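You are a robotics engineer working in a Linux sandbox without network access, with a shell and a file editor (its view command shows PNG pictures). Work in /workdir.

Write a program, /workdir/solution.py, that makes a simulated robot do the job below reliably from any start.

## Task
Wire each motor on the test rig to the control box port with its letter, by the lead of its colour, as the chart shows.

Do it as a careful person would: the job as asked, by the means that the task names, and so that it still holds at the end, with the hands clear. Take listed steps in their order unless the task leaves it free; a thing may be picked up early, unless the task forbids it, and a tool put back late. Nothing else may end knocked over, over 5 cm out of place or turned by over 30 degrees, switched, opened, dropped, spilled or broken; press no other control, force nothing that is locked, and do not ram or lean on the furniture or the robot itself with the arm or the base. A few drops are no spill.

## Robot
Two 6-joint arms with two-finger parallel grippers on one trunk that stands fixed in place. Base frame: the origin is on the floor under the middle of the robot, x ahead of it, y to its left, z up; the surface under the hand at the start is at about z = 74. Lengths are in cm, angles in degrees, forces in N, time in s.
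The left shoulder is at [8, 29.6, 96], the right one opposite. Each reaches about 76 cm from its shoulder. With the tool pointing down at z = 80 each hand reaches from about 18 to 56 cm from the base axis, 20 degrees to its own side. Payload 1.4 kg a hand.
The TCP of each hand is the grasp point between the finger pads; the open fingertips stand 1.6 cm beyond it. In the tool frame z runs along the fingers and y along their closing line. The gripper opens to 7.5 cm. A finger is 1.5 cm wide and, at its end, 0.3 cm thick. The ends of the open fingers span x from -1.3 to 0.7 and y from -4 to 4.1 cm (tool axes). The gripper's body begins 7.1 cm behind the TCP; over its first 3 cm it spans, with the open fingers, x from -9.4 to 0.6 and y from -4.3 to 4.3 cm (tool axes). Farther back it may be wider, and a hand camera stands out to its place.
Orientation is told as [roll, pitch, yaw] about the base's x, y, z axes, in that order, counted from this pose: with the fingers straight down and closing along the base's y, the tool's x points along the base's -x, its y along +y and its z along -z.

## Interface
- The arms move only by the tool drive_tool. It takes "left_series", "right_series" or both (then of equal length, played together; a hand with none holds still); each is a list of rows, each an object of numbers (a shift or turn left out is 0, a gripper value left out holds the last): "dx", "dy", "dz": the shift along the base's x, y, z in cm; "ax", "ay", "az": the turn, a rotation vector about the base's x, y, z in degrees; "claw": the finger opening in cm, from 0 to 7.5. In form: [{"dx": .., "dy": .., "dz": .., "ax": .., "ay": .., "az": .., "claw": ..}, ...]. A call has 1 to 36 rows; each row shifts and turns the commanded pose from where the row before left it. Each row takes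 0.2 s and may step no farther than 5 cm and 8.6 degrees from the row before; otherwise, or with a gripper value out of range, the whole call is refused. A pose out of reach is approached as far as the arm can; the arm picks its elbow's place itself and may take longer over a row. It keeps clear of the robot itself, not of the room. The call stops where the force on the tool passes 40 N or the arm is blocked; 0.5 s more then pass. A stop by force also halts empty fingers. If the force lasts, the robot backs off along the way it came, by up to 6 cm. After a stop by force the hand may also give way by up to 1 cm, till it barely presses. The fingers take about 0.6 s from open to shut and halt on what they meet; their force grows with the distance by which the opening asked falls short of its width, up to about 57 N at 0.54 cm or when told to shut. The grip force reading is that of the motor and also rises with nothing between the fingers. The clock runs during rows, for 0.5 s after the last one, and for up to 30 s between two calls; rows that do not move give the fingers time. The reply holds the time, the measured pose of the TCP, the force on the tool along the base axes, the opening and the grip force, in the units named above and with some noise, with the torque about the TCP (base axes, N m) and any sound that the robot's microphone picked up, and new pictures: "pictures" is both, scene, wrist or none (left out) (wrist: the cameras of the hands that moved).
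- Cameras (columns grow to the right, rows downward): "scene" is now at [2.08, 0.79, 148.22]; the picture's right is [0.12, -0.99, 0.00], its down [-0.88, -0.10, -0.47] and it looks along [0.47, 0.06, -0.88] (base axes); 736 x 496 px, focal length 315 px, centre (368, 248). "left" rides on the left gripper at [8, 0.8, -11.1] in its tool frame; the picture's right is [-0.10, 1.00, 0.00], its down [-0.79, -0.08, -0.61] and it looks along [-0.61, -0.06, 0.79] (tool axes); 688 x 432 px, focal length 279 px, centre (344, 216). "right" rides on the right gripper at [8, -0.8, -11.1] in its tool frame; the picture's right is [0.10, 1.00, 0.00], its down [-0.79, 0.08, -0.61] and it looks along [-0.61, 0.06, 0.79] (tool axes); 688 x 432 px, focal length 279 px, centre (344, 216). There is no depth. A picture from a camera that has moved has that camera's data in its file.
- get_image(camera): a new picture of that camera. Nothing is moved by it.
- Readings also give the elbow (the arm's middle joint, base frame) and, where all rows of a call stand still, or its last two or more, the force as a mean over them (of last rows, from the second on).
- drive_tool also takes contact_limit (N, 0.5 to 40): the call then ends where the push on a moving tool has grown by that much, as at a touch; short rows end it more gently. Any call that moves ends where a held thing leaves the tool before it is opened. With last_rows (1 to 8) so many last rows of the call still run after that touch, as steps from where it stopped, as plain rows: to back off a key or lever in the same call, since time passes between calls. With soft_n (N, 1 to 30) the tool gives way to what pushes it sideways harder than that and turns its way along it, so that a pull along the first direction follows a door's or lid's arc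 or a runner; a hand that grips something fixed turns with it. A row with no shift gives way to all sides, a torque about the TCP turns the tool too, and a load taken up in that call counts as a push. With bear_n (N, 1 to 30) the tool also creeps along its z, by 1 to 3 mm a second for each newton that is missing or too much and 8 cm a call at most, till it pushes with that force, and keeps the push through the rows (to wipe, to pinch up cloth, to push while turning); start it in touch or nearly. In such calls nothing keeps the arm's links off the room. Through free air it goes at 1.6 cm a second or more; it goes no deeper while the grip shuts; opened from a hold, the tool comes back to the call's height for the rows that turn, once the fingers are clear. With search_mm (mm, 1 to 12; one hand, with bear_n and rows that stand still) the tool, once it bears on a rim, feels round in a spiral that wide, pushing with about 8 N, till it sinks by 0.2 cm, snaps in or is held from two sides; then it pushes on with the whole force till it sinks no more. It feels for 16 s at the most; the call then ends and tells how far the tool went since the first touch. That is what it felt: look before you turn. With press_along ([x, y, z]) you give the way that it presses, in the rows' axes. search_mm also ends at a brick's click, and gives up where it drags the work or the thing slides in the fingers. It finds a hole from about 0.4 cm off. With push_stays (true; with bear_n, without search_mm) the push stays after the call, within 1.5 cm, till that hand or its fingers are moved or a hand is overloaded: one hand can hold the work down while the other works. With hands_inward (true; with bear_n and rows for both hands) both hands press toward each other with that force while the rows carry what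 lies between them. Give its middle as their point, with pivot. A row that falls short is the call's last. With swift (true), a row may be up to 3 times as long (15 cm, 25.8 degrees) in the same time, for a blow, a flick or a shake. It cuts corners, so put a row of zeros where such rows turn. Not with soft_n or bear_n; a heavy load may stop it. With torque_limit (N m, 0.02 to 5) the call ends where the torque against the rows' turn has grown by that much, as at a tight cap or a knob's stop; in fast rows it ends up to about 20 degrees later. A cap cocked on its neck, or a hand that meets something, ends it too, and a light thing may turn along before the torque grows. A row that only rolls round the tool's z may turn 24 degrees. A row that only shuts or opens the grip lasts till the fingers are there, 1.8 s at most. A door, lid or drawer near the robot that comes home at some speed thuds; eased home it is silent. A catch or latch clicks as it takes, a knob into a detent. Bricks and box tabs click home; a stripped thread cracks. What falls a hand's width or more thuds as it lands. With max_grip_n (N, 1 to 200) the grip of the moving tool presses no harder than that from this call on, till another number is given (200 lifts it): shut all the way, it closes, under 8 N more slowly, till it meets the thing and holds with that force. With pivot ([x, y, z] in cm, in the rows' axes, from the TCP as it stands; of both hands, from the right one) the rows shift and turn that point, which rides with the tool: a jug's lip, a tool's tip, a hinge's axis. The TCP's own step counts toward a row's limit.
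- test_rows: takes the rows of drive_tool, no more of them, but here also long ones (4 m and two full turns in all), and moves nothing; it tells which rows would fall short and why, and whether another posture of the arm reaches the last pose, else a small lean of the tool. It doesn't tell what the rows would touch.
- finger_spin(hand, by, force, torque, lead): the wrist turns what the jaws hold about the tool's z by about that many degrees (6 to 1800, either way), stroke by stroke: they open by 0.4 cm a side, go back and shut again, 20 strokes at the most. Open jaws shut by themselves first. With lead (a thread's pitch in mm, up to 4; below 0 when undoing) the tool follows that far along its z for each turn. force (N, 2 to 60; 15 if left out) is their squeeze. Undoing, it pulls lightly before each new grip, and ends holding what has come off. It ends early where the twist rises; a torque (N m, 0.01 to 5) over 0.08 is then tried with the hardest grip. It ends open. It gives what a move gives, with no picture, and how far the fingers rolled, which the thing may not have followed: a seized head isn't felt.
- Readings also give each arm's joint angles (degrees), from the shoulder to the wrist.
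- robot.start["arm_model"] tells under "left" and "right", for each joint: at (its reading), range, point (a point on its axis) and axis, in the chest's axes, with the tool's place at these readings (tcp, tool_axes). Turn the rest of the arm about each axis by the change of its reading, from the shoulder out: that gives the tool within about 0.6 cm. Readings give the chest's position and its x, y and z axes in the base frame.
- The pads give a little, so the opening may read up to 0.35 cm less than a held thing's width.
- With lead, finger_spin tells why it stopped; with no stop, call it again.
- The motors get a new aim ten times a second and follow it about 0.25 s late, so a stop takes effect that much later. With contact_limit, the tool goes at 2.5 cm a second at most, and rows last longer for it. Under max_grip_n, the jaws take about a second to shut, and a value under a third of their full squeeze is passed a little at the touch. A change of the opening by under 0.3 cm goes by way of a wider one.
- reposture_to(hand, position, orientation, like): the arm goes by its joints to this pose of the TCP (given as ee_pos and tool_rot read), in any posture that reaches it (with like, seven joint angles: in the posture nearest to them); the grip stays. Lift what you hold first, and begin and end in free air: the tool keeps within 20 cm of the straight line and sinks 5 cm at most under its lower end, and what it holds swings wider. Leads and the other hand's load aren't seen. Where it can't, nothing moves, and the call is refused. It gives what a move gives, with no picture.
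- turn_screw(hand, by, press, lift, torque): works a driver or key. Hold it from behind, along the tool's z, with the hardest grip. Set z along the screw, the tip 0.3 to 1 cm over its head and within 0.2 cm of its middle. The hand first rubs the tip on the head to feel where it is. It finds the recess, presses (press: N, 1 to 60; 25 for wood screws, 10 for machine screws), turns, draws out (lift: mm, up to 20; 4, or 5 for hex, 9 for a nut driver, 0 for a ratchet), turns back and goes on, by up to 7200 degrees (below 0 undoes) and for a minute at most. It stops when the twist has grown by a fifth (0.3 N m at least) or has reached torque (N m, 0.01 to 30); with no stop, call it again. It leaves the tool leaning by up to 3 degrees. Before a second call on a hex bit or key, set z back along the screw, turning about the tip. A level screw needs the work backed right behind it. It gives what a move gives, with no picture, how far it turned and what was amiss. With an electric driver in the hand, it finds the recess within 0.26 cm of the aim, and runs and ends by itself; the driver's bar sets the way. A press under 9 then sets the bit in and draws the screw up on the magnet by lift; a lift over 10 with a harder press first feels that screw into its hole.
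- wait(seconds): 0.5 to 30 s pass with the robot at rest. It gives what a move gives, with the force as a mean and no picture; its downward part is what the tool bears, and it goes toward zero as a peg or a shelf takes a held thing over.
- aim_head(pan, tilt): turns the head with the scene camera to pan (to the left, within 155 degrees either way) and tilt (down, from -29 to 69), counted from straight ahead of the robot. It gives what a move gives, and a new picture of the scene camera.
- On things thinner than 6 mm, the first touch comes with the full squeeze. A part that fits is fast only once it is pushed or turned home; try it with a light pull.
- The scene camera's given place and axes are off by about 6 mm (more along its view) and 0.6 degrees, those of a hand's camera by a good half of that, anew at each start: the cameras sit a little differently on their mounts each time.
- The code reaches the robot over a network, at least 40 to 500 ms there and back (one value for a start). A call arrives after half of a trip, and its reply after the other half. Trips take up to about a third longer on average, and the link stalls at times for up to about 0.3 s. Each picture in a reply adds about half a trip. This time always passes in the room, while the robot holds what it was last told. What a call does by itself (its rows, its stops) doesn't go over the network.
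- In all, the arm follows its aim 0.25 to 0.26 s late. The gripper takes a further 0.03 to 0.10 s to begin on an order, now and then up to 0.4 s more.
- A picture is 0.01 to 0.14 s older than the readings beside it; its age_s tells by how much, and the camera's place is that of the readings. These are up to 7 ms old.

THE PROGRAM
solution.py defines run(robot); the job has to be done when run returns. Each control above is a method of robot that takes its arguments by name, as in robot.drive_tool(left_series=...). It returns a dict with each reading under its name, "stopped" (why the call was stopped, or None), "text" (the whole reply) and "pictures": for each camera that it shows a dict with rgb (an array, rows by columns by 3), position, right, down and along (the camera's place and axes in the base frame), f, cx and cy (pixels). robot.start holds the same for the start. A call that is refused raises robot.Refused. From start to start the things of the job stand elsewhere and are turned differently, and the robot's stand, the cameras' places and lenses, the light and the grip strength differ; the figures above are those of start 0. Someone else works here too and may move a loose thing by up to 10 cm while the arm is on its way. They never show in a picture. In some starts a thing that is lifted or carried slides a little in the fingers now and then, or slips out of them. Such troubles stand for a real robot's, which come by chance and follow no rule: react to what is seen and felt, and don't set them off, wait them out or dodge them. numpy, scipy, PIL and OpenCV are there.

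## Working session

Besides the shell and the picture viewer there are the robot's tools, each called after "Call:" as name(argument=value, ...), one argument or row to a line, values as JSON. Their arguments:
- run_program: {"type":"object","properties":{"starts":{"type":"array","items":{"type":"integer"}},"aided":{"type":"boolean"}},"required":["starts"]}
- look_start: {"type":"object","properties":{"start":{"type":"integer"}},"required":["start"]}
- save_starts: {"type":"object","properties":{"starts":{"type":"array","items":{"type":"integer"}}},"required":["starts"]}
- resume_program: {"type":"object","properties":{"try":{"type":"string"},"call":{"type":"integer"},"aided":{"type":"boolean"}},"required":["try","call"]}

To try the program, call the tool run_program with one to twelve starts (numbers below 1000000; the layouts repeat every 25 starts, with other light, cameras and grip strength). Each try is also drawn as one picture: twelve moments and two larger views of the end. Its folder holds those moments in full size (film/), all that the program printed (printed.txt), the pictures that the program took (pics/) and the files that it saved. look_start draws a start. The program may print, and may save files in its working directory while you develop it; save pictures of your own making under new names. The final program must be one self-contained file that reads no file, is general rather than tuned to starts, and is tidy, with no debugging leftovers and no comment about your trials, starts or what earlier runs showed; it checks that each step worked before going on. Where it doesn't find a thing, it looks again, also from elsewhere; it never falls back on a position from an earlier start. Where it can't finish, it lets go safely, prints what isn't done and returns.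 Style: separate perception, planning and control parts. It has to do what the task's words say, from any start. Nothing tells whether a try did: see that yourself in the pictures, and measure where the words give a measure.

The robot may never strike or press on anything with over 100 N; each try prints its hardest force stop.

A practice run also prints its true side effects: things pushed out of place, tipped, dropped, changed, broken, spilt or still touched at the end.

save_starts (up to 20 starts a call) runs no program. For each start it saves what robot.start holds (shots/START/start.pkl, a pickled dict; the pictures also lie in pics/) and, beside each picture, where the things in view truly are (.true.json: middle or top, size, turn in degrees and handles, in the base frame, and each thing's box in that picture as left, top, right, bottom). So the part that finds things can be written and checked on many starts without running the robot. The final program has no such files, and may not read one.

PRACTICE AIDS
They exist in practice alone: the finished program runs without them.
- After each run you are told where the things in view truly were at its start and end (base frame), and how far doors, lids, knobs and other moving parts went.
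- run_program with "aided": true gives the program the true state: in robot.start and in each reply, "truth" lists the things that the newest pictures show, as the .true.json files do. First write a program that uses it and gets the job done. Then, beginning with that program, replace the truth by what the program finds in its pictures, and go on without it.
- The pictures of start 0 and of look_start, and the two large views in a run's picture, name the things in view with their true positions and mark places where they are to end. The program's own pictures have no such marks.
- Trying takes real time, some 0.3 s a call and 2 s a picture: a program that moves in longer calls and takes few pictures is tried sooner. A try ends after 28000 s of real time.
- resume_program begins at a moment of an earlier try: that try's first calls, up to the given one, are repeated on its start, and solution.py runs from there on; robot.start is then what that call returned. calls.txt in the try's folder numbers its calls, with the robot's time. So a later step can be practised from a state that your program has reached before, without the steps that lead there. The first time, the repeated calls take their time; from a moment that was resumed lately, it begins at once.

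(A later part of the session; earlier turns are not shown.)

```bash
cd /workdir && for s in 0 1 2 5; do echo "=== $s"; grep -E "^(survey|MOVE|down|width|push|aligned|resync)" runs/010_start$s/log.txt | cut -c1-200 | head -150; done | head -330
```

```text
=== 0
survey r00(-10,-14,-11)(-11,-20,-10) g00(-7,-1,-12)(-8,-7,-12) b00(-6,30,9)(-5,24,12) y00(-12,13,-10)(-13,7,-8)
MOVE green left [-7.08 -1.38] -12 0 -> [-7.  9.] 0 None t 9.8
down [-0.11  0.1  -0.12]
width 1.48
survey r00(-10,-14,-11)(-11,-20,-10) g00(-8,-7,-21)(-7,9,3) b00(-6,30,11)(-5,24,12) y00(-13,7,-14)(-12,13,-9)
MOVE green left [-8.33 -7.28] -21 0 -> [-1.2  2.2] 0 1 t 34.6
down [-0.04  0.12 -0.17]
width 1.48
aligned [0.02 0.02 0.04] held [-0.12 -0.01 -0.1   0.07  0.96  0.04]
push 4 [0.48 0.09 0.06] None None [-5.4, 1.5, 0.1]
push 9 [0.84 0.1  0.15] None None [-8.8, -0.6, 0.1]
push 14 [1.34 0.11 0.22] snap None [-16.8, 3.4, 0.3]
survey r00(-10,-14,-11)(-11,-20,-9) g01(-7,9,3) b00(-6,30,11)(-5,24,10) y00(-12,13,-11)(-13,7,-8)
MOVE green left [-6.68  9.45] 3 0 -> [-1.2 24. ] 0 0 t 63.7
down [-0.06  0.09 -0.09]
width 1.51
aligned [0.06 0.01 0.01] held [ 0.08 -0.02 -0.07  0.4   0.7  -0.34]
push 4 [ 0.34 -0.02  0.38] None None [-6.4, 0.5, 0.7]
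push 9 [ 0.51 -0.13  0.41] None None [-12.8, -0.5, 1.5]
resync stopped in row 6 (left hand): the arm was blocked; the commanded pose is now the measured one [ 11.4    0.61   8.62   1.2  -28.29  -0.59]
push 14 [-0.58 -0.17 -0.15] None stopped in row 6 (left hand): the arm was blocked; the commanded pose is now the measured one [-1.0, 0.4, 0.8]
aligned [ 0.35 -0.01 -0.23] held [ 0.08 -0.03 -0.08  0.4   1.93 -0.3 ]
push 4 [ 0.31 -0.01  0.48] None None [-7.7, -0.7, 0.9]
push 9 [ 0.5  -0.1   0.53] None None [-12.4, -0.9, 1.1]
push 14 [ 0.67 -0.16  0.58] None None [-18.3, 0.5, 2.6]
aligned [ 0.05 -0.07 -0.7 ] held [ 0.06 -0.02 -0.1   0.37 -0.86 -0.38]
push 4 [0.3  0.05 0.67] None None [-4.2, 0.5, 0.2]
aligned [ 0.02 -0.07 -0.64] held [ 0.08 -0.02 -0.01  0.27 -5.27 -0.28]
push 4 [ 0.44 -0.05  0.4 ] None None [1.1, 0.2, -0.1]
push 9 [0.82 0.   0.43] None None [-11.3, -0.2, -0.4]
push 14 [ 1.32 -0.12  0.48] snap None [-17.9, -0.8, -1.3]
survey r00(-10,-14,-11)(-11,-20,-9) g11 b00(-6,30,10)(-5,24,34) y00(-12,13,-10)(-13,7,-10)
MOVE yellow left [-13.34   6.75] -10 0 -> [-10.  -6.] 0 None t 119.5
down [-1.31 -0.02 -0.68]
survey r00(-10,-14,-11)(-11,-20,-10) g11 b00(-6,30,9)(-5,24,29) y00(-12,13,-12)(-13,7,-10)
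MOVE yellow right [-13.3    6.79] -10 0 -> [-10.  -6.] 0 None t 15.8
down [-0.1  -0.1  -0.11]
width 1.51
survey r00(-10,-14,-11)(-11,-20,-9) g01(-3,13,31) b00(-6,30,9)(-5,24,12) y00(-10,-6,-12)(-12,12,24)
MOVE yellow left [-12.05  12.48] 24 0 -> [-10.    1.5] 0 None t 128.3
down [-1.28  0.04 -0.76]
survey r00(-10,-14,-11)(-11,-20,-9) g01(-3,13,31) b00(-6,30,9)(-5,24,10) y00(-10,-6,-12)(-12,13,31)
MOVE yellow right [-11.98  12.52] 31 0 -> [-10.    1.5] 0 None t 147.4
survey r00(-10,-14,-10)(-11,-20,-9) g01(-3,13,31) b00(-6,30,9)(-5,24,12) y00(-10,-6,-12)(-12,13,30)
MOVE green left [-3.37 12.99] 31 0 -> [-1.2 24. ] 0 0 t 155.7
down [-1.33  0.01 -0.79]
survey r00(-10,-14,-11)(-11,-20,-10) g01(-3,13,30) b00(-6,30,9)(-5,24,10) y00(-10,-6,-12)(-12,12,24)
MOVE green left [-3.37 13.  ] 30 -12 -> [-1.2 24. ] 0 0 t 174.1
down [-1.38 -0.04 -0.79]
survey r00(-10,-14,-11)(-11,-20,-10) g01(-3,13,30) b00(-6,30,11)(-5,24,10) y00(-10,-6,-11)(-12,13,29)
MOVE green left [-3.36 13.  ] 30 12 -> [-1.2 24. ] 0 0 t 182.8
down [-1.33 -0.02 -0.92]
survey r00(-10,-14,-11)(-11,-20,-9) g01(-3,13,34) b00(-6,30,11)(-5,24,10) y00(-10,-6,-12)(-12,13,29)
MOVE red right [-10.91 -20.26] -9 0 -> [ -7. -18.] 0 None t 165.4
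down [-0.15  0.05 -0.05]
width 1.51
survey r00(-10,-14,-9)(-7,-18,-1) g01(-3,13,33) b00(-6,30,9)(-5,24,12) y00(-12,13,32)(-10,-6,-16)
MOVE red left [ -9.91 -14.35] -9 0 -> [-7.   4.5] 0 None t 191.4
down [-1.28 -0.02 -0.71]
survey r00(-10,-14,-9)(-7,-18,-0) g01(-3,13,33) b00(-6,30,8)(-5,24,10) y00(-10,-6,-12)(-12,13,24)
MOVE red right [ -9.89 -14.3 ] -9 0 -> [-10.    4.5] 25 None t 208.3
down [-0.12 -0.03 -0.1 ]
width 1.48
survey r00(-7,-18,-25)(-10,4,27) g01(-3,13,30) b00(-6,30,9)(-5,24,9) y00(-12,13,32)(-10,-6,-12)
MOVE red left [ -7.28 -17.7 ] -25 0 -> [-13.   0.] 0 None t 219.1
down [-1.15  0.13 -0.72]
survey r00(-7,-18,-25)(-10,4,27) g01(-3,13,34) b00(-6,30,11)(-5,24,10) y00(-10,-6,-11)(-12,13,29)
MOVE red right [ -7.25 -17.7 ] -25 0 -> [-13.   0.] 0 None t 238.4
down [-0.05  0.01 -0.02]
width 1.48
survey r00(-11,4,6)(-13,-0,7) g01(-3,13,27) b00(-6,30,9)(-5,24,12) y00(-10,-6,-19)(-12,12,32)
MOVE red left [-10.76   3.65] 6 0 -> [-1.2 15.5] 0 0 t 249.1
down [-1.22  0.18 -0.55]
survey r00(-11,4,6)(-13,-0,3) g01(-3,13,27) b00(-6,30,8)(-5,24,10) y00(-10,-6,-18)(-12,12,32)
MOVE blue left [-6.07 30.01] 8 0 -> [-1.2 -2.2] 0 0 t 277.4
down [-1.27 -0.05 -0.52]
survey r00(-11,4,6)(-13,-0,3) g01(-3,13,27) b00(-6,30,9)(-5,24,13) y00(-10,-6,-17)(-12,12,32)
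MOVE blue left [-6.04 30.03] 9 -12 -> [-1.2 -2.2] 0 0 t 285.1
down [-1.24  0.02 -0.33]
width 1.48
survey r00(-13,-0,3) g01(-3,13,27) b00(-5,-3,-39)(-6,20,53) y00(-10,-6,-15)(-12,12,33)
MOVE blue left [-6.42 20.12] 53 0 -> [-7.  6.] -25 None t 304.3
down [-1.29  0.14 -0.26]
width 1.12
survey r00(-13,-0,3) g01(-3,13,26) b00(-5,-3,-47)(-4,19,43) y00(-11,11,22)(-10,-6,-17)
MOVE blue left [-3.78 18.86] 43 0 -> [-7.  6.] 0 None t 318.6
down [-1.34  0.2  -0.58]
survey r00(-13,-0,3) g01(-3,13,27) b00(-5,-3,-47)(-4,19,43) y00(-10,-6,-17)(-11,11,28)
MOVE blue left [-3.74 18.84] 43 -12 -> [-7.  6.] 0 None t 326.8
down [-1.21  0.11 -0.28]
width 1.12
survey r00(-11,4,5)(-13,-0,3) g01(-3,13,26) b00(-2,17,35)(-5,-4,-48) y00(-11,11,22)(-10,-6,-19)
MOVE blue left [-2.26 16.99] 35 -25 -> [-16.   13.5] 25 None t 340.6
down [-1.18  0.06 -1.27]
survey r00(-11,4,6)(-13,-0,3) g01(-3,13,26) b00(-2,17,31)(-5,-4,-48) y00(-11,11,28)(-10,-6,-17)
MOVE blue left [-2.43 16.93] 31 -12 -> [-16.   13.5] 25 None t 349.4
survey r00(-11,4,7)(-13,-0,3) g01(-3,13,26) b00(-2,17,31)(-5,-4,-48) y00(-10,-6,-17)(-11,11,28)
MOVE blue left [-2.47 16.83] 31 0 -> [-16.   13.5] 25 None t 356.0
survey r00(-11,4,8)(-13,-0,7) g01(-3,13,26) b00(-2,17,32)(-5,-4,-48) y00(-10,-6,-18)(-11,11,28)
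MOVE green left [-3.44 12.92] 26 0 -> [-1.2 24. ] 0 0 t 362.7
down [-1.1   0.03 -0.55]
survey r00(-11,4,6)(-13,-0,3) g01(-3,13,27) b00(-2,17,33)(-5,-4,-48) y00(-10,-6,-17)(-11,11,28)
MOVE green left [-3.38 12.93] 27 -12 -> [-1.2 24. ] 0 0 t 371.4
down [-1.21 -0.02 -0.47]
survey r00(-11,4,7)(-13,-0,3) g01(-3,13,26) b00(-2,17,31)(-5,-4,-48) y00(-11,11,22)(-10,-6,-19)
MOVE green left [-3.44 12.92] 26 12 -> [-1.2 24. ] 0 0 t 380.0
down [-1.27 -0.02 -0.79]
survey r00(-11,4,4)(-13,-0,3) g01(-3,13,30) b00(-2,17,31)(-5,-4,-48) y00(-11,11,22)(-10,-6,-17)
MOVE red left [-11.03   3.67] 4 -12 -> [-1.2 15.5] 0 0 t 388.7
down [-0.74  0.08 -0.16]
width 1.48
survey r00(-5,15,5)(-11,-1,-25) g01(-3,13,24) b00(-3,17,22)(-5,-4,-48) y00(-10,-6,-19)(-11,11,24)
MOVE red left [-11.23  -1.01] -25 0 -> [-1.2  6.6] 0 1 t 407.6
down [-1.3   0.03 -0.45]
survey r00(-5,15,8)(-11,-1,-32) g01(-3,13,24) b00(-3,18,22)(-5,-4,-47) y00(-10,-6,-17)(-11,11,28)
MOVE red left [-11.03  -0.83] -32 -12 -> [-1.2  6.6] 0 1 t 417.4
down [-1.37  0.02 -0.48]
survey r00(-5,15,6)(-11,-1,-31) g01(-3,13,27) b00(-3,17,24)(-5,-4,-47) y00(-10,-6,-19)(-11,11,28)
MOVE yellow left [-11.21  10.54] 28 -12 -> [-7.   4.5] 0 None t 427.1
down [-1.24 -0.01 -0.5 ]
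survey r00(-5,15,6)(-11,-1,-29) g01(-3,13,27) b00(-3,17,24)(-5,-4,-47) y00(-10,-6,-17)(-11,11,22)
MOVE yellow left [-10.24  -6.31] -17 0 -> [-10. -12.] 0 None t 435.9
down [-0.6  -0.09 -0.16]
width 1.48
survey r00(-5,15,8)(-11,-1,-30) g01(-3,13,25) b00(-3,17,24)(-5,-4,-45) y00(-11,10,44)(-9,-12,-25)
MOVE yellow right [-11.27  10.49] 44 -12 -> [-1.2 -6.6] 0 0 t 268.2
down [-0.32 -0.24 -0.17]
width 1.51
aligned [-0.15 -0.12 -0.21] held [-0.08  0.   -0.19  0.55 -1.87 -0.7 ]
push 4 [0.55 0.07 0.42] None None [-6.0, -1.2, 0.6]
push 9 [ 0.78 -0.05  0.49] None None [-8.6, -0.9, 0.3]
push 14 [ 0.95 -0.12  0.51] None None [-17.4, -1.9, 0.7]
resync stopped in row 6 (right hand): the arm was blocked; the commanded pose is now the measured one [ 12.51  -0.48   8.61   9.11 -29.76 -10.82]
push 19 [-0.06 -0.43  0.15] None stopped in row 6 (right hand): the arm was blocked; the commanded pose is now the measured one [-2.0, -1.2, -0.6]
aligned [ 0.04 -0.19 -0.78] held [-0.16 -0.   -0.15  0.61 -0.44 -1.01]
push 4 [0.61 0.19 0.89] None None [-5.7, -2.0, -0.1]
aligned [ 0.17 -0.27 -0.87] held [-0.3  -0.   -0.09  0.43 -0.62 -1.23]
push 4 [0.46 0.28 1.19] None None [-6.0, -3.0, 0.3]
aligned [ 0.   -0.27 -0.33] held [-0.41 -0.01 -0.03  0.35  0.29 -1.31]
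push 4 [0.36 0.18 0.34] None None [2.1, 3.9, -0.2]
push 9 [0.54 0.03 0.34] None None [-10.4, -0.8, 2.0]
push 14 [ 0.7  -0.06  0.4 ] None None [-17.3, -2.2, 1.5]
resync stopped in row 6 (right hand): the arm was blocked; the commanded pose is now the measured one [ 11.5   -0.68   8.51   8.95 -25.77 -10.68]
push 19 [-0.18 -0.33  0.03] None stopped in row 6 (right hand): the arm was blocked; the commanded pose is now the measured one [2.4, 2.8, 0.4]
aligned [ 0.23 -0.37 -0.9 ] held [-0.44 -0.01  0.01  0.08  2.27 -1.04]
push 4 [0.27 0.47 0.73] None None [1.2, 5.9, 0.3]
aligned [ 0.08 -0.18 -0.37] held [-0.48 -0.01  0.03  0.03  1.53 -0.86]
push 4 [ 0.35 -0.08  0.11] None None [-5.9, -1.7, 0.1]
push 9 [ 0.72 -0.2   0.19] None None [-12.3, -2.3, -1.0]
push 14 [ 1.02 -0.29  0.24] None None [-17.1, -2.5, 0.4]
=== 1
survey r00(-5,-23,4)(-5,-17,4) g00(-8,-11,3)(-8,-5,4) b00(-7,26,21)(-5,20,21) y00(-11,0,8)(-12,6,8)
MOVE yellow right [-10.78   0.04] 8 0 -> [ -1.2 -15.5] 0 1 t 15.5
down [-0.09 -0.02 -0.17]
width 1.48
aligned [-0.01  0.01 -0.04] held [-0.15 -0.01 -0.13 -0.12 -4.86  0.24]
push 4 [ 0.49 -0.06  0.14] None None [-4.7, -0.5, 0.1]
push 9 [ 0.86 -0.11  0.24] None None [-5.5, 1.8, 2.0]
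resync stopped in row 6 (right hand): the arm was blocked; the commanded pose is now the measured one [  9.51   1.11   6.56   5.7  -22.56  -4.98]
push 14 [ 0.91 -0.02  0.11] snap stopped in row 6 (right hand): the arm was blocked; the commanded pose is now the measured one [1.5, 0.9, -1.9]
survey r00(-5,-23,5)(-5,-17,-8) g00(-8,-5,4)(-8,-11,3) b00(-7,26,22)(-5,20,21) y01(-11,6,52)
MOVE yellow left [-11.3    5.82] 52 0 -> [-1.2 -6.6] 0 0 t 9.9
down [ 0.02  0.22 -0.16]
width 1.48
aligned [0.08 0.03 0.01] held [-0.03 -0.   -0.07 -0.08 -1.94  0.24]
push 4 [0.38 0.09 0.12] None None [-5.5, 0.8, 0.3]
push 9 [0.79 0.24 0.17] None None [-8.2, -0.2, 1.6]
resync stopped in row 5 (left hand): the arm was blocked (hand on something outside); the commanded pose is now the measured one [  8.69  -0.07   5.29  -6.02 -18.35   7.26]
push 14 [0.87 0.1  0.05] snap stopped in row 5 (left hand): the arm was blocked (hand on something outside); the commanded pose is now the measured one [0.5, -1.9, -1.1]
survey r00(-5,-23,3)(-5,-17,-8) g00(-8,-5,3)(-8,-11,3) b00(-7,26,21)(-5,20,21) y11
MOVE green left [-8.12 -4.72] 3 0 -> [-10.    7.5] 0 None t 69.6
down [-0.18 -0.02 -0.15]
width 1.48
survey r00(-5,-23,5)(-5,-17,-5) g00(-10,8,21)(-8,-11,-21) b00(-7,26,21)(-5,20,21) y11
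MOVE green left [ -7.81 -10.58] -21 0 -> [-1.2  2.2] 0 1 t 88.2
down [-0.09 -0.04 -0.16]
width 1.48
aligned [-0.04 -0.02  0.03] held [-0.16  0.   -0.09 -0.25  1.14  0.22]
push 4 [0.4  0.18 0.04] None None [-3.4, -0.3, 0.7]
push 9 [0.78 0.23 0.09] None None [-11.2, 2.1, -0.4]
resync stopped in row 6 (left hand): the arm was blocked (hand on something outside); the commanded pose is now the measured one [  8.18  -0.99   6.14  -6.17 -18.95   5.89]
push 14 [ 0.83  0.11 -0.01] snap stopped in row 6 (left hand): the arm was blocked (hand on something outside); the commanded pose is now the measured one [1.1, -0.4, -1.0]
survey r00(-5,-23,5)(-5,-17,0) g01(-9,9,30) b00(-7,26,22)(-5,20,21) y11
MOVE green left [-9.26  8.64] 30 0 -> [-1.2 24. ] 0 0 t 115.5
down [-0.24 -0.05 -0.11]
width 1.48
aligned [0.1  0.   0.12] held [-0.22 -0.03 -0.03  0.23  0.02  0.23]
push 4 [0.46 0.02 0.03] None None [-7.1, 0.6, 1.0]
push 9 [0.93 0.09 0.16] None None [-11.0, 0.1, -0.3]
push 14 [1.4  0.06 0.23] snap None [-18.2, 1.3, 1.9]
survey r00(-5,-23,5)(-5,-17,3) g11 b00(-7,26,21)(-5,20,21) y11
MOVE red right [ -5.14 -16.71] 3 0 -> [-10.  -6.] -25 None t 43.9
down [-0.02  0.19 -0.09]
width 1.52
survey r00(-5,-22,-23)(-9,-6,10) g11 b00(-7,26,21)(-5,20,22) y11
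MOVE red right [ -4.79 -22.38] -23 0 -> [-16.  -10.5] -25 None t 163.0
down [-0.29  0.05 -0.19]
width 1.48
resync None [ -3.13 -38.15  21.98   1.61   9.86  23.89]
resync None [ -3.13 -38.14  21.99   1.61   9.86  23.89]
resync None [ -3.13 -38.14  21.99   1.61   9.86  23.89]
survey r00 g11 b00(-7,26,21)(-5,20,22) y11
MOVE blue left [-4.89 20.14] 22 0 -> [-7.   4.5] 0 None t 145.6
down [-0.15  0.06 -0.04]
width 1.48
survey r00 g11 b00(-7,26,26)(-7,5,-8) y11
MOVE blue left [-7.06 25.71] 26 0 -> [-7.  10.5] 0 None t 197.7
down [-0.13 -0.07 -0.03]
width 1.48
survey r00 g11 b00(-7,11,-3)(-7,5,-10) y11
MOVE blue left [-6.64  4.93] -10 0 -> [-7.  -7.5] 0 None t 215.4
down [-0.16 -0.15 -0.08]
width 1.48
resync None [-0.88 -8.26 -4.21 -0.58  1.8   7.53]
resync None [-0.22  0.06 -4.07 -0.24  1.81 -0.01]
resync None [-11.1   41.65  13.53  -1.1   12.23  11.52]
resync None [-11.1   41.66  13.53  -1.1   12.23  11.52]
resync None [-11.1   41.66  13.52  -1.1   12.23  11.52]
survey r00 g00 b00(-6,11,-12)(-5,1,92) y11
MOVE blue right [-4.91  1.19] 92 0 -> [-7.  -7.5] 0 None t 179.9
resync None [ 10.63   8.32   2.2   -0.98  -3.19 102.82]
resync None [ -4.3  -39.35  21.25   0.61   9.7    9.65]
resync None [ -4.3  -39.35  21.25   0.61   9.7    9.65]
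resync None [ -4.31 -39.43  21.07   0.45   9.91   9.56]
survey r00 g00 b00(-6,11,-12) y10
=== 2
survey r00(-8,-20,8)(-7,-26,4) g00(-8,-10,18)(-10,-4,18) b00(-14,23,-15)(-16,17,-15) y00(-10,-0,0)(-11,6,2)
MOVE yellow right [-10.35  -0.33] 0 0 -> [ -1.2 -15.5] 0 1 t 17.9
down [-0.04 -0.06 -0.11]
width 1.49
survey r00(-8,-20,8)(-7,-26,5) g00(-8,-10,18)(-10,-4,18) b00(-14,23,-15)(-16,17,-15) y00(-10,-0,7)(-11,6,4)
MOVE yellow right [-10.29  -0.14] 7 -12 -> [ -1.2 -15.5] 0 1 t 34.1
down [-0.03  0.07 -0.07]
width 1.49
aligned [ 0.06  0.04 -0.03] held [ 0.13  0.01 -0.1   0.09 -2.19 -0.07]
push 4 [ 0.5  -0.08  0.13] None None [-5.7, -0.1, 0.3]
push 9 [ 0.83 -0.12  0.21] None None [-10.8, -1.0, 0.4]
push 14 [ 1.41 -0.17  0.3 ] snap None [-16.1, -1.4, 0.9]
survey r00(-8,-20,8)(-7,-26,4) g00(-8,-10,18)(-10,-4,19) b00(-14,23,-15)(-16,17,-15) y01(-11,6,50)
MOVE yellow right [-10.56   5.5 ] 50 0 -> [-1.2 -6.6] 0 0 t 64.8
down [-0.11 -0.1  -0.23]
width 1.49
aligned [-0.02  0.03 -0.02] held [-0.11 -0.01 -0.28  0.05 -3.89 -0.28]
push 4 [ 0.6  -0.05  0.26] None None [-6.2, -1.6, 0.2]
push 9 [ 0.79 -0.14  0.32] None None [-11.3, -1.2, 0.2]
push 14 [ 1.   -0.2   0.37] None None [-16.5, -0.4, 1.9]
resync stopped in row 6 (right hand): the force on the tool passed its limit at 40 N (the readings are from after the stop); the commanded pose is now the measured one [ 12.88   0.54  10.2    8.09 -31
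push 19 [ 0.12 -0.36 -0.25] None stopped in row 6 (right hand): the force on the tool passed its limit at 40 N (the readings are from after the stop); the commanded pose is now the measured one [0.2, 
aligned [ 0.1  -0.05 -0.74] held [-0.16 -0.   -0.27  0.01 -3.52 -0.35]
push 4 [0.69 0.2  0.9 ] None None [-7.0, -1.2, 1.3]
aligned [ 0.09 -0.04  0.01] held [-0.07 -0.01 -0.34 -0.09 -7.44 -0.5 ]
push 4 [ 0.65 -0.02  0.37] None None [-6.3, -1.1, 1.0]
push 9 [ 0.83 -0.13  0.41] None None [-10.9, 0.0, 0.8]
push 14 [ 1.06 -0.18  0.45] None None [-16.7, -1.5, 0.9]
resync stopped in row 6 (right hand): the arm was blocked; the commanded pose is now the measured one [ 13.13   0.58   9.45   7.77 -31.71  -8.04]
push 19 [-0.63 -0.58 -0.05] None stopped in row 6 (right hand): the arm was blocked; the commanded pose is now the measured one [-1.8, -0.5, 0.6]
aligned [ 0.27  0.09 -0.28] held [-0.01 -0.01 -0.33 -0.08 -5.35 -0.34]
push 4 [0.82 0.11 0.72] None None [-1.6, 1.2, 1.1]
aligned [ 0.2  -0.19 -0.6 ] held [-0.   -0.01 -0.4  -0.06 -5.51 -0.46]
push 4 [0.77 0.36 0.91] None None [-5.1, -1.3, 0.1]
aligned [ 0.43 -0.23 -0.41] held [ 0.03 -0.01 -0.36 -0.1  -5.14 -0.61]
push 4 [0.77 0.02 0.74] None None [-5.7, -0.6, 0.6]
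survey r00(-8,-20,8)(-7,-26,5) g00(-10,-4,18)(-8,-10,16) b00(-14,23,-15)(-15,17,-14) y01(-5,-6,10)
MOVE yellow right [-4.96 -5.87] 10 0 -> [-1.2 -6.6] 0 0 t 146.2
down [-1.74 -0.59 -0.58]
survey r00(-8,-20,8)(-7,-26,5) g00(-10,-4,18)(-8,-10,18) b00(-14,23,-15)(-15,17,-14) y01(-5,-6,10)
MOVE green left [-10.01  -4.34] 18 0 -> [-10.    7.5] 0 None t 12.3
down [-0.01 -0.01 -0.11]
width 1.49
survey r00(-8,-20,8)(-7,-26,5) g00(-8,-10,18)(-10,-4,19) b00(-14,23,-15)(-16,17,-17) y01(-5,-6,10)
MOVE green right [-9.94 -4.38] 19 0 -> [-10.    7.5] 0 None t 156.6
down [-1.78 -0.4  -0.46]
survey r00(-8,-20,8)(-7,-26,5) g00(-10,-4,19)(-8,-10,18) b00(-14,23,-15)(-16,17,-15) y01(-5,-6,10)
MOVE green left [-9.94 -4.38] 19 -12 -> [-10.    7.5] 0 None t 173.4
down [ 0.03  0.   -0.13]
width 1.49
survey r00(-7,-26,5)(-8,-20,8) g00(-10,8,31)(-8,-10,-5) b00(-14,23,-15)(-15,17,-18) y01(-5,-6,13)
MOVE green left [ -7.91 -10.1 ] -5 0 -> [-1.2  2.2] 0 1 t 204.2
down [ 0.07 -0.01 -0.05]
width 1.49
aligned [-0.02  0.05  0.05] held [ 0.26  0.   -0.09  0.14 -0.93 -0.21]
push 4 [ 0.45 -0.03  0.09] None None [-7.0, 2.1, -0.3]
push 9 [ 0.78 -0.    0.13] None None [-16.1, 4.9, 0.2]
push 14 [ 1.43 -0.01  0.21] snap None [-15.1, 1.9, -0.8]
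survey r00(-8,-20,8)(-7,-26,5) g01(-10,9,32) b00(-14,23,-15)(-16,17,-17) y01(-3,-5,-1)
MOVE green left [-9.66  9.14] 32 0 -> [-1.2 24. ] 0 0 t 236.8
down [ 0.15 -0.01 -0.1 ]
width 1.49
aligned [0.03 0.03 0.03] held [ 0.24  0.   -0.07  0.29 -1.74 -0.32]
push 4 [ 0.48 -0.02  0.09] None None [-6.8, 0.2, -0.4]
push 9 [ 0.89 -0.02  0.18] None None [-7.9, -0.1, 0.5]
resync stopped in row 6 (left hand): the arm was blocked; the commanded pose is now the measured one [ 10.38  -0.49   7.65  -2.68 -25.2    2.06]
push 14 [ 0.95 -0.06  0.02] snap stopped in row 6 (left hand): the arm was blocked; the commanded pose is now the measured one [-0.5, -0.8, -1.1]
survey r00(-7,-26,5)(-8,-20,8) g11 b00(-14,23,-17)(-16,17,-17) y01(-3,6,21)
MOVE blue left [-15.58  16.99] -17 0 -> [-16.    4.5] -25 None t 267.9
down [-0.71  0.31 -0.43]
width 1.49
survey r00(-7,-26,5)(-8,-20,8) g11 b00(-13,23,13)(-16,5,-25) y01(-4,7,33)
MOVE blue left [-13.47  22.58] 13 0 -> [-10.   10.5] 0 None t 288.1
down [-0.22  0.05 -0.15]
width 1.49
survey r00(-7,-26,5)(-8,-20,8) g11 b00(-10,11,-10)(-16,5,-23) y01(-4,7,33)
MOVE blue left [-15.67   4.53] -23 0 -> [-10.   -7.5] 0 None t 308.4
down [-0.17  0.07 -0.09]
width 1.49
survey r00(-7,-26,5)(-8,-20,8) g11 b00(-10,11,21)(-10,-7,-6) y01(-4,7,34)
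MOVE blue right [-10.15  10.56] 21 0 -> [-1.2 -2.2] 0 0 t 183.9
down [-1.67 -0.25 -0.56]
survey r00(-8,-20,8)(-7,-26,4) g11 b00(-10,11,21)(-10,-7,-5) y01(-4,7,33)
MOVE blue left [-10.15  10.56] 21 0 -> [-1.2 -2.2] 0 0 t 330.8
down [-0.22 -0.06 -0.11]
width 1.49
aligned [ 0.14 -0.12  0.36] held [-0.18 -0.   -0.05  0.17  2.37 -0.34]
push 4 [ 0.35 -0.05  0.24] None None [-7.8, 1.8, 0.3]
push 9 [ 0.55 -0.06  0.23] None None [-14.0, 2.5, 0.4]
resync stopped in row 6 (left hand): the arm was blocked (hand on something outside); the commanded pose is now the measured one [  8.5    0.15   5.88  -5.9  -18.6    7.15]
push 14 [ 0.87  0.02 -0.05] snap stopped in row 6 (left hand): the arm was blocked (hand on something outside); the commanded pose is now the measured one [-3.3, 2.8, -0.5]
survey r00(-8,-20,8)(-7,-26,4) g11 b10(-8,-9,-18) y01(-4,7,33)
MOVE blue right [-8.29 -9.3 ] -18 0 -> [ -1.2 -24. ] 0 1 t 342.4
down [-1.78 -0.21 -0.55]
survey r00(-8,-20,8)(-7,-26,5) g11 b10(-8,-9,-18) y01(-4,7,33)
MOVE blue right [-8.29 -9.3 ] -18 -12 -> [ -1.2 -24. ] 0 1 t 387.0
down [-1.81 -0.11 -0.52]
survey r00(-8,-20,8)(-7,-26,5) g11 b10(-8,-9,-18) y01(-4,7,37)
MOVE red right [ -8.16 -19.93] 8 0 -> [-10.   -4.5] 0 None t 397.0
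down [-1.87 -0.14 -0.23]
width 1.46
survey r00(-8,-5,19)(-7,-26,-30) g11 b10(-8,-9,-20) y01(-4,7,37)
MOVE red right [ -7.27 -25.62] -30 0 -> [-16.  -10.5] 0 None t 414.3
```

```bash
cd /workdir && for s in 0 1 2 5; do echo "=== $s"; cat runs/010_start$s/printed.txt; ls runs/010_start$s; ls runs/010_start$s/pics | wc -l; done; nproc; free -g
```

```text
=== 0
Trying anew: the fingers rest on something.
Trying anew: the fingers rest on something.
Trying anew: the yellow plug can't be reached this way.
Trying anew: the fingers rest on something.
Trying anew: the fingers rest on something.
Trying anew: the fingers rest on something.
Trying anew: the fingers rest on something.
Trying anew: the fingers rest on something.
Trying anew: the fingers rest on something.
Trying anew: the fingers rest on something.
Trying anew: the blue plug has slid in the fingers.
Trying anew: the fingers rest on something.
Trying anew: the fingers rest on something.
Trying anew: the blue plug can't be reached this way.
Trying anew: the blue plug can't be reached this way.
Trying anew: the fingers rest on something.
Trying anew: the fingers rest on something.
Trying anew: the fingers rest on something.
Trying anew: the red plug has slid in the fingers.
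Trying anew: the fingers rest on something.
Trying anew: the fingers rest on something.
Trying anew: the fingers rest on something.
Trying anew: the yellow plug does not go in.
Trying anew: the yellow plug has slid in the fingers.
Trying anew: the fingers rest on something.
Trying anew: the fingers rest on something.
Trying anew: the yellow plug has slid in the fingers.
Trying anew: the fingers rest on something.
Trying anew: the blue plug does not go in.
Trying anew: the left arm fell short (None).
Trying anew: the left arm fell short (None).
Trying anew: the fingers rest on something.
Not done, as too many moves. Still to be plugged in: red, blue, yellow.
calls.txt
film
film.png
log.txt
pics
printed.txt
solution.py
338
=== 1
Trying anew: the left arm fell short (None).
Trying anew: the right arm fell short (None).
Not done, as no plug is found within reach. Still to be plugged in: red, green, blue, yellow.
calls.txt
film
film.png
log.txt
pics
printed.txt
solution.py
94
=== 2
Trying anew: the yellow plug is not seen in the fingers.
Trying anew: the yellow plug does not go in.
Trying anew: the fingers rest on something.
Trying anew: the green plug is not seen in the fingers.
Trying anew: the fingers rest on something.
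Trying anew: the fingers rest on something.
Trying anew: the fingers rest on something.
Trying anew: the fingers rest on something.
Trying anew: the fingers rest on something.
Trying anew: the fingers rest on something.
Trying anew: the fingers rest on something.
Trying anew: the fingers rest on something.
Trying anew: the fingers rest on something.
Trying anew: the fingers rest on something.
Trying anew: the blue plug has slid in the fingers.
Trying anew: the fingers rest on something.
Trying anew: the fingers rest on something.
Trying anew: the right arm fell short (None).
Trying anew: the yellow plug has slid in the fingers.
Trying anew: the fingers rest on something.
Trying anew: the fingers rest on something.
Trying anew: the fingers rest on something.
Trying anew: the fingers rest on something.
Trying anew: the fingers rest on something.
Trying anew: the yellow plug is not where it was.
Trying anew: the fingers rest on something.
Trying anew: the yellow plug can't be reached this way.
Trying anew: the fingers rest on something.
Trying anew: the fingers rest on something.
Trying anew: the fingers rest on something.
Trying anew: the red plug does not go in.
Trying anew: the fingers rest on something.
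Not done, as too many moves. Still to be plugged in: green, blue, yellow.
calls.txt
film
film.png
log.txt
pics
printed.txt
solution.py
312
=== 5
Trying anew: the fingers rest on something.
Trying anew: the fingers rest on something.
Trying anew: the fingers rest on something.
Trying anew: the fingers rest on something.
Trying anew: the blue plug has slid in the fingers.
Trying anew: the fingers rest on something.
Not done, as no plug is found within reach. Still to be plugged in: green, yellow.
calls.txt
film
film.png
log.txt
pics
printed.txt
solution.py
144
2
               total        used        free      shared  buff/cache   available
Mem:               3           0           3           0           0           3
Swap:              0           0           0
```

```bash
cd /workdir && head -c 1500 runs/010_start1/calls.txt; echo; wc runs/010_start1/calls.txt; grep -n -i -E "short|reach|limit|blocked" runs/010_start1/calls.txt | cut -c1-400 | head -30
```

```text
1 1.8 s drive_tool
2 4.0 s drive_tool
3 5.2 s aim_head
4 7.6 s drive_tool
5 9.9 s drive_tool
6 12.6 s drive_tool
7 15.5 s drive_tool
8 15.8 s get_image
9 19.6 s drive_tool
10 21.5 s drive_tool
11 22.5 s drive_tool
12 23.6 s drive_tool
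13 24.6 s drive_tool
14 28.8 s drive_tool
15 30.1 s drive_tool
16 31.2 s drive_tool
17 32.2 s drive_tool
18 33.1 s drive_tool
19 35.1 s drive_tool
20 36.9 s drive_tool
21 39.2 s drive_tool
22 40.2 s drive_tool
23 43.9 s drive_tool
24 44.0 s get_image
25 47.4 s drive_tool
26 49.3 s drive_tool
27 50.3 s drive_tool
28 51.3 s drive_tool
29 52.2 s drive_tool
30 55.9 s drive_tool
31 57.2 s drive_tool
32 58.3 s drive_tool
33 60.5 s drive_tool
34 62.0 s drive_tool
35 64.1 s drive_tool
36 65.4 s drive_tool
37 69.6 s drive_tool
38 69.7 s get_image
39 73.5 s drive_tool
40 75.4 s drive_tool
41 76.4 s drive_tool
42 77.4 s drive_tool
43 78.3 s drive_tool
44 82.7 s drive_tool
45 83.6 s drive_tool
46 84.6 s drive_tool
47 88.2 s drive_tool
48 88.2 s get_image
49 92.3 s drive_tool
50 94.2 s drive_tool
51 95.2 s drive_tool
52 96.2 s drive_tool
53 97.1 s drive_tool
54 101.0 s drive_tool
55 102.3 s drive_tool
56 103.4 s drive_tool
57 104.4 s drive_tool
58 106.4 s drive_tool
59 107.9 s drive_tool
60 110.2 s drive_tool
61 111.7 s drive_tool
62 115.5 s drive_tool
63 115.5 s get_image
64 118.7 s drive_tool
65 120.6 s drive_tool
66 121.6 s drive_tool
67 122.6 s drive_tool
68 123.5 s drive_tool
69 127.6 s drive_tool
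70 128.9 s drive_tool
71 130.0 s drive_tool
72 131.2 s d
 138  552 2994 runs/010_start1/calls.txt
```

View /workdir/runs/010_start1/film.png

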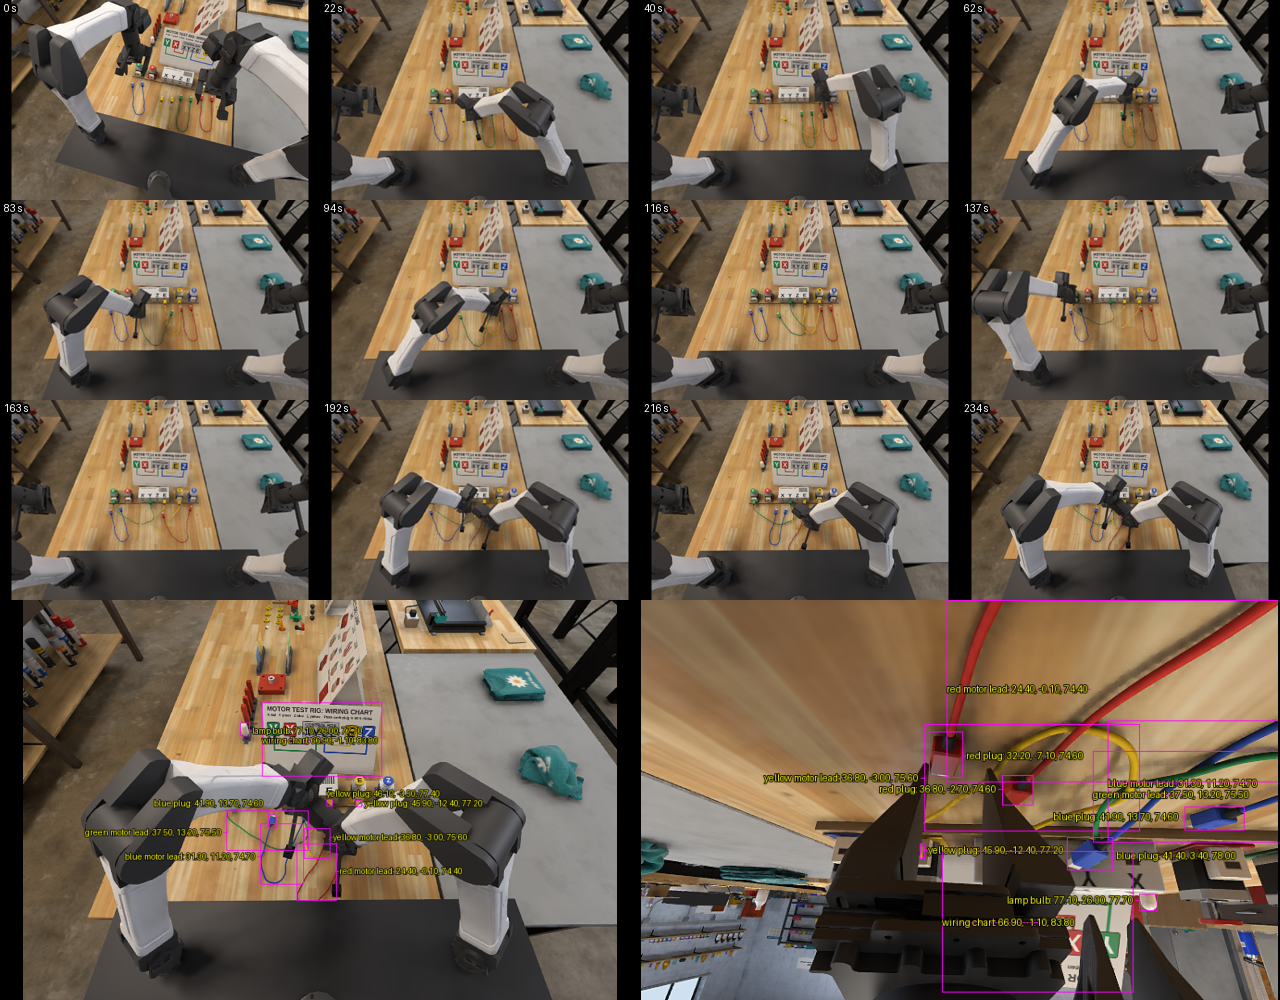

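```bash
cd /workdir && grep -E "^(survey|MOVE|down|width|push|aligned|resync)" runs/010_start5/log.txt | cut -c1-180
```

```text
survey r00(-12,-19,19)(-14,-13,24) g00(-9,-2,-23)(-12,-7,-25) b00(-7,17,34)(-11,22,33) y00(-13,9,11)(-12,4,13)
MOVE green left [-9.49 -1.85] -23 0 -> [-7.  10.5] -25 None t 10.8
down [-0.01  0.06 -0.1 ]
width 1.5
survey r00(-12,-19,19)(-14,-13,18) g00(-12,-7,-33)(-7,12,1) b00(-7,17,34)(-11,22,37) y00(-13,10,-2)
MOVE green left [-12.09  -7.16] -33 0 -> [-1.2  2.2] 0 1 t 34.3
down [-0.08  0.03 -0.21]
width 1.52
aligned [ 0.01 -0.01  0.02] held [-0.01 -0.01 -0.12 -0.17 -0.56  0.21]
push 4 [0.41 0.04 0.57] None None [-8.9, 3.9, 0.0]
push 9 [0.61 0.14 0.64] None None [-7.7, -0.6, 0.7]
aligned [ 0.07 -0.09  0.21] held [-0.01 -0.01 -0.14 -0.23 -1.11  0.28]
push 4 [0.57 0.08 0.11] None None [-5.4, -0.1, 1.3]
push 9 [0.92 0.18 0.18] None None [-5.5, -1.2, 0.6]
push 14 [1.4  0.3  0.25] snap None [-16.0, 1.7, 1.1]
survey r00(-12,-19,19)(-14,-13,18) g01(-8,15,24) b00(-7,17,36)(-11,22,37) y00(-12,11,15)
MOVE green left [-7.57 14.62] 24 0 -> [-1.2 24. ] 0 0 t 77.5
down [-0.1  -0.05 -0.85]
survey r00(-12,-19,19)(-14,-13,18) g01(-8,15,25) b00(-7,17,37)(-11,22,37) y00(-12,11,11)
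MOVE green left [-7.65 14.7 ] 25 -12 -> [-1.2 24. ] 0 0 t 87.2
down [-0.05 -0.04 -1.06]
survey r00(-12,-19,19)(-14,-13,18) g01(-8,15,28) b00(-7,17,38)(-11,22,34) y00(-12,11,8)
MOVE green left [-7.77 15.  ] 28 12 -> [-1.2 24. ] 0 0 t 96.9
down [-0.02  0.09 -0.69]
survey r00(-12,-19,19)(-14,-13,23) g01(-8,15,27) b00(-8,17,46)(-11,22,34) y00(-12,11,6)
MOVE red left [-14.43 -13.46] 23 0 -> [-10.   -1.5] 0 None t 106.5
down [ 0.01  0.04 -0.23]
width 1.5
survey r00(-12,-19,-27)(-10,-1,8) g01(-8,15,32) b00(-8,17,44)(-11,22,34) y00(-12,11,5)
MOVE red left [-11.7 -18.9] -27 0 -> [-7.  -7.5] 0 None t 126.3
down [ 0.02  0.09 -0.18]
width 1.52
survey r00(-10,-1,11)(-7,-8,3) g01(-8,15,32) b00(-8,17,44)(-11,22,34) y00(-12,11,10)
MOVE red left [-10.2   -1.47] 11 0 -> [-1.2 15.5] 0 0 t 146.8
down [-0.06  0.06 -0.14]
width 1.52
aligned [-0.13 -0.01 -0.04] held [-0.04 -0.01 -0.04  0.85  0.24 -0.84]
push 4 [0.45 0.05 0.06] None None [-3.5, -0.5, 1.5]
push 9 [0.76 0.14 0.15] None None [-11.1, 1.8, 0.8]
resync stopped in row 6 (left hand): the arm was blocked; the commanded pose is now the measured one [  9.15  -0.38   7.86  -4.61 -23.93   3.78]
push 14 [ 0.89  0.   -0.03] snap stopped in row 6 (left hand): the arm was blocked; the commanded pose is now the measured one [1.6, -1.0, -1.0]
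survey r10(-8,-7,-36) g01(-6,17,45) b00(-8,18,41)(-11,22,34) y00(-8,12,28)
MOVE red left [-7.79 -6.84] -36 0 -> [-1.2  6.6] 0 1 t 175.2
down [-0.1  -0.   -0.14]
width 1.5
aligned [-0.01  0.03 -0.02] held [-0.23 -0.01 -0.   -0.16  1.21  0.11]
push 4 [0.34 0.05 0.07] None None [-6.4, 0.2, 0.1]
push 9 [0.73 0.19 0.16] None None [-11.3, 1.2, 1.0]
resync stopped in row 6 (left hand): the arm was blocked (hand on something outside); the commanded pose is now the measured one [  8.31  -0.7    6.93  -6.19 -20.39   5.13]
push 14 [ 0.78  0.01 -0.  ] snap stopped in row 6 (left hand): the arm was blocked (hand on something outside); the commanded pose is now the measured one [1.9, -2.3, 1.1]
survey r11 g01(-5,17,46) b00(-8,18,42)(-11,22,34) y00(-8,11,-18)
MOVE blue left [-7.63 17.56] 42 0 -> [-13.    1.5] 0 None t 201.6
down [-0.45 -0.14 -1.31]
survey r11 g01(-5,17,37) b00(-8,18,41)(-11,22,31) y00(-8,11,-18)
MOVE blue left [-7.62 17.55] 41 -12 -> [-10.    1.5] 0 None t 210.2
down [-0.33 -0.01 -0.1 ]
width 1.5
survey r11 g01 b00(-10,2,-6)(-11,22,31) y00(-7,11,-18)
MOVE blue left [-10.83  21.67] 31 0 -> [-16.  15.] 25 None t 229.2
down [-0.19  0.04 -0.16]
width 1.5
survey r11 g01 b00(-16,15,26)(-10,2,-5) y00(-7,11,-18)
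MOVE blue left [-10.04   1.93] -5 0 -> [-13.   -7.5] 0 None t 246.5
down [-0.19  0.03 -0.09]
width 1.5
survey r11 g01 b00(-16,15,29)(-13,-7,-23) y00(-7,11,-19)
MOVE blue left [-15.79  15.34] 29 0 -> [-1.2 -2.2] 0 0 t 265.6
down [-0.46 -0.02 -0.23]
width 1.5
aligned [-0.1   0.05 -0.1 ] held [-0.4  -0.05 -0.07  0.09 -1.06  0.11]
push 4 [ 0.39  0.29 -0.05] None None [-5.6, 1.8, 0.8]
push 9 [0.6  0.37 0.01] None None [-12.2, 3.2, -0.3]
push 14 [0.79 0.54 0.01] None None [-19.8, 3.3, 1.2]
resync stopped in row 5 (left hand): the arm was blocked (hand on something outside); the commanded pose is now the measured one [ 11.4   -0.13   8.83  -9.98 -27.2    9.72]
push 19 [ 0.15  0.67 -0.07] None stopped in row 5 (left hand): the arm was blocked (hand on something outside); the commanded pose is now the measured one [-3.2, 1.7, 1.1]
aligned [ 0.12 -0.04  0.16] held [-0.54 -0.03 -0.04  0.1   0.84 -0.17]
push 4 [0.49 0.19 0.06] None None [3.5, -5.8, -0.2]
push 9 [0.92 0.4  0.08] None None [-7.6, 0.1, 1.9]
push 14 [1.09 0.55 0.16] None None [-15.1, 1.1, 2.0]
resync stopped in row 5 (left hand): the arm was blocked (hand on something outside); the commanded pose is now the measured one [ 11.05  -0.05   8.82 -10.11 -25.75   9.76]
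push 19 [ 0.05  0.96 -0.17] None stopped in row 5 (left hand): the arm was blocked (hand on something outside); the commanded pose is now the measured one [-4.0, 2.5, -0.2]
survey r11 g01 b00(-11,-10,-37)(-5,-2,-19) y00(-7,11,-18)
MOVE blue left [-5.23 -2.46] -19 0 -> [-1.2 -2.2] 0 0 t 314.3
down [-1.04  0.41 -0.64]
survey r11 g01 b00(-11,-10,-37)(-5,-2,-19) y00(-7,11,-20)
MOVE blue right [-5.22 -2.46] -19 0 -> [-1.2 -2.2] 0 0 t 16.2
down [ 0.05 -0.09 -0.13]
width 1.5
aligned [0.02 0.05 0.01] held [ 0.21 -0.   -0.03 -0.02  0.84  0.06]
push 4 [0.22 0.12 0.36] None None [-6.5, -0.8, -0.5]
push 9 [0.42 0.13 0.42] None None [-1.2, 6.5, 0.5]
push 14 [1.29 0.   0.25] snap None [-16.4, -2.4, -1.3]
survey r11 g01 b10(-10,-11,-31) y00(-7,11,-18)
MOVE blue right [-10.39 -11.05] -31 0 -> [ -1.2 -24. ] 0 1 t 354.4
down [-0.05 -0.1  -0.15]
width 1.5
aligned [-0.06  0.1  -0.17] held [ 0.28  0.   -0.12  0.23 -2.43 -0.26]
push 4 [ 0.34 -0.06  0.5 ] None None [-8.8, -0.9, 1.1]
push 9 [ 0.49 -0.05  0.59] None None [-12.9, -1.5, 0.1]
push 14 [0.68 0.   0.63] None None [-17.8, -0.2, 1.4]
aligned [0.04 0.04 0.03] held [ 0.31 -0.   -0.13  0.17 -0.88 -0.17]
push 4 [ 0.51 -0.14  0.07] None None [-3.0, 0.4, 0.4]
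push 9 [ 0.82 -0.12  0.12] None None [-12.0, -0.2, -0.2]
resync stopped in row 6 (right hand): the arm was blocked; the commanded pose is now the measured one [ 10.03   0.13   7.38   2.92 -24.43  -2.71]
push 14 [ 0.98 -0.07  0.01] snap stopped in row 6 (right hand): the arm was blocked; the commanded pose is now the measured one [1.6, -0.3, -0.8]
survey r11 g01 b11 y00(-7,11,-11)
```

```bash
cd /workdir && sed -n 92,112p runs/010_start1/calls.txt; cp solution.py dev/sol_010.py; cat > solution.py <<'EOF'
import numpy as np
def run(robot):
    s = robot.start
    print({k: v for k, v in s.items() if k not in ("pictures", "arm_model", "text")})
    rows = [dict(dx=-0.35, dy=0.15, dz=1.2)] * 3 + [dict(dx=-0.5, dz=2.5)] * 2
    print(robot.test_rows(right_series=rows))
    r = robot.drive_tool(right_series=rows)
    print(r["text"], r["stopped"])
    rows = [dict(dx=0.3, dz=1.2)] * 3 + [dict(dx=0.5, dz=2.5)] * 2
    print(robot.test_rows(right_series=rows))
    r = robot.drive_tool(right_series=rows)
    print(r["text"], r["stopped"])
EOF
```

```text
92 168.0 s drive_tool
93 169.0 s drive_tool
94 170.0 s drive_tool
95 171.0 s drive_tool
96 175.4 s drive_tool
97 176.4 s drive_tool
98 177.6 s drive_tool
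99 178.3 s drive_tool
100 179.1 s drive_tool
101 179.9 s drive_tool
102 179.9 s get_image
103 182.8 s drive_tool
104 184.7 s drive_tool
105 185.7 s drive_tool
106 186.7 s drive_tool
107 187.6 s drive_tool
108 191.9 s drive_tool
109 192.9 s drive_tool
110 193.9 s drive_tool
111 197.7 s drive_tool
112 197.7 s get_image
```

Call:
resume_program(
  try="010_start1",
  call=98,
)

```text
start 1: the program ran to its end; ended at 180 s after 4 calls; force stops 0; side effects: none; picture: runs/011_start1/film.png
truly, at the start (base frame, cm): blue motor lead middle [31.1, 21.7, 74.3]; blue plug middle [40.5, 28.6, 74.6], turned -69.0 degrees; blue plug middle [42.7, 23.0, 74.6], turned -69.0 degrees; yellow motor lead middle [25.2, 4.6, 74.3]; yellow plug middle [36.0, 9.0, 74.6], turned -83.0 degrees; yellow plug middle [36.7, 3.0, 74.6], turned -83.0 degrees; green motor lead middle [28.4, -5.3, 74.3]; green plug middle [39.5, -1.7, 74.6], turned -87.0 degrees; green plug middle [39.8, -7.7, 74.6], turned -87.0 degrees; red motor lead middle [31.5, -17.6, 74.3]; red plug middle [42.5, -13.7, 74.6], turned -85.0 degrees; red plug middle [43.0, -19.7, 74.6], turned -85.0 degrees; wiring chart middle [66.9, -1.1, 83.8], turned -94.0 degrees
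truly, at the end (base frame, cm): blue motor lead middle [31.1, 21.7, 74.3]; blue plug middle [40.5, 28.6, 74.6], turned -69.0 degrees; blue plug middle [42.7, 23.0, 74.6], turned -69.0 degrees; yellow motor lead middle [36.8, -3.0, 75.6]; yellow plug middle [46.1, -3.5, 77.4], turned -95.0 degrees; yellow plug middle [45.9, -12.4, 77.2], turned -94.0 degrees; green motor lead middle [37.5, 13.3, 75.7]; green plug middle [46.2, 27.0, 77.4], turned -90.0 degrees; green plug middle [46.1, 5.1, 77.4], turned -85.0 degrees; red motor lead middle [24.3, -0.1, 74.4]; red plug middle [36.8, -2.7, 74.6], turned -106.0 degrees; red plug middle [31.8, -7.6, 74.6], turned -114.0 degrees; wiring chart middle [66.9, -1.1, 83.8], turned -94.0 degrees
 124.4, 16.3, 118.4, 71.6], 'right_elbow': [15.49, -18.69, 119.1], "right joints allow a turn about the tool's z of": [40.0, 0.0], 'chest position': [-0.0, -0.01, 96.02], 'chest axes': [[1.0, 0.0, 0.0], [0.0, 1.0, 0.0], [0.0, 0.0, 1.0]], 'head pan, tilt': [-0.1, 58.0], 'stops so far': 3}
{'stopped': None, 'text': "right hand would fall short: row 1, 2, 3, 4, 5 (row 1: the arm would meet the robot's body; short by 1.0 cm and 0.0 degrees; another posture of the arm reaches the last pose)", 'right hand would fall short': "row 1, 2, 3, 4, 5 (row 1: the arm would meet the robot's body; short by 1.0 cm and 0.0 degrees; another posture of the arm reaches the last pose)", 'pictures': {}}
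t: 178.4
left_ee_pos: [28.74, 45.05, 98.05]
left_tool_rot: [0.8, -21.1, 0.3]
left_force: [0.1, 0.6, -1.0]
left_moment: [0.03, 0.0, 0.01]
left_gripper_width: 2.69
left_finger_force: 0.1
left_joint angles: [-35.4, -8.6, 0.0, 112.2, 58.4, 78.8, -33.1]
left_elbow: [4.39, 28.91, 122.08]
right_ee_pos: [30.94, -6.74, 76.04]
right_tool_rot: [0.9, -29.9, -24.3]
right_force: [1.1, 1.0, -1.5]
right_moment: [-0.03, -0.06, 0.01]
right_gripper_width: 2.69
right_finger_force: 0.0
right_joint angles: [50.2, 28.9, 0.0, 124.4, 17.0, 118.5, 71.7]
right_elbow: [15.41, -18.7, 119.1]
right hand out of reach, approached as far as the arm can: row 1 (row 1: the arm would meet the robot's body; short by 0.9 cm and 0.0 degrees)
right joints allow a turn about the tool's z of: [40.0, 0.0]
chest position: [-0.0, -0.01, 96.02]
chest axes: [[1.0, 0.0, 0.0], [0.0, 1.0, 0.0], [0.0, 0.0, 1.0]]
head pan, tilt: [-0.1, 58.0]
stops so far: 3 None
{'stopped': None, 'text': 'every row is in reach', 'every row is in reach': '', 'pictures': {}}
t: 180.0
left_ee_pos: [28.74, 45.06, 98.05]
left_tool_rot: [0.8, -21.1, 0.3]
left_force: [-0.5, -0.3, -0.2]
left_moment: [-0.03, 0.0, 0.01]
left_gripper_width: 2.69
left_finger_force: 0.1
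left_joint angles: [-35.4, -8.6, 0.0, 112.2, 58.4, 78.8, -33.1]
left_elbow: [4.39, 28.91, 122.08]
right_ee_pos: [32.59, -7.04, 84.55]
right_tool_rot: [0.8, -29.3, -24.1]
right_force: [-2.6, -0.1, -2.4]
right_moment: [0.01, -0.03, -0.02]
right_gripper_width: 2.69
right_finger_force: 0.2
right_joint angles: [47.4, 17.9, 0.0, 116.0, 35.2, 117.4, 68.7]
right_elbow: [12.81, -22.59, 121.09]
right joints allow a turn about the tool's z of: [40.0, -200.0]
chest position: [-0.0, -0.01, 96.02]
chest axes: [[1.0, 0.0, 0.0], [0.0, 1.0, 0.0], [0.0, 0.0, 1.0]]
head pan, tilt: [-0.1, 58.0]
stops so far: 3 None
```

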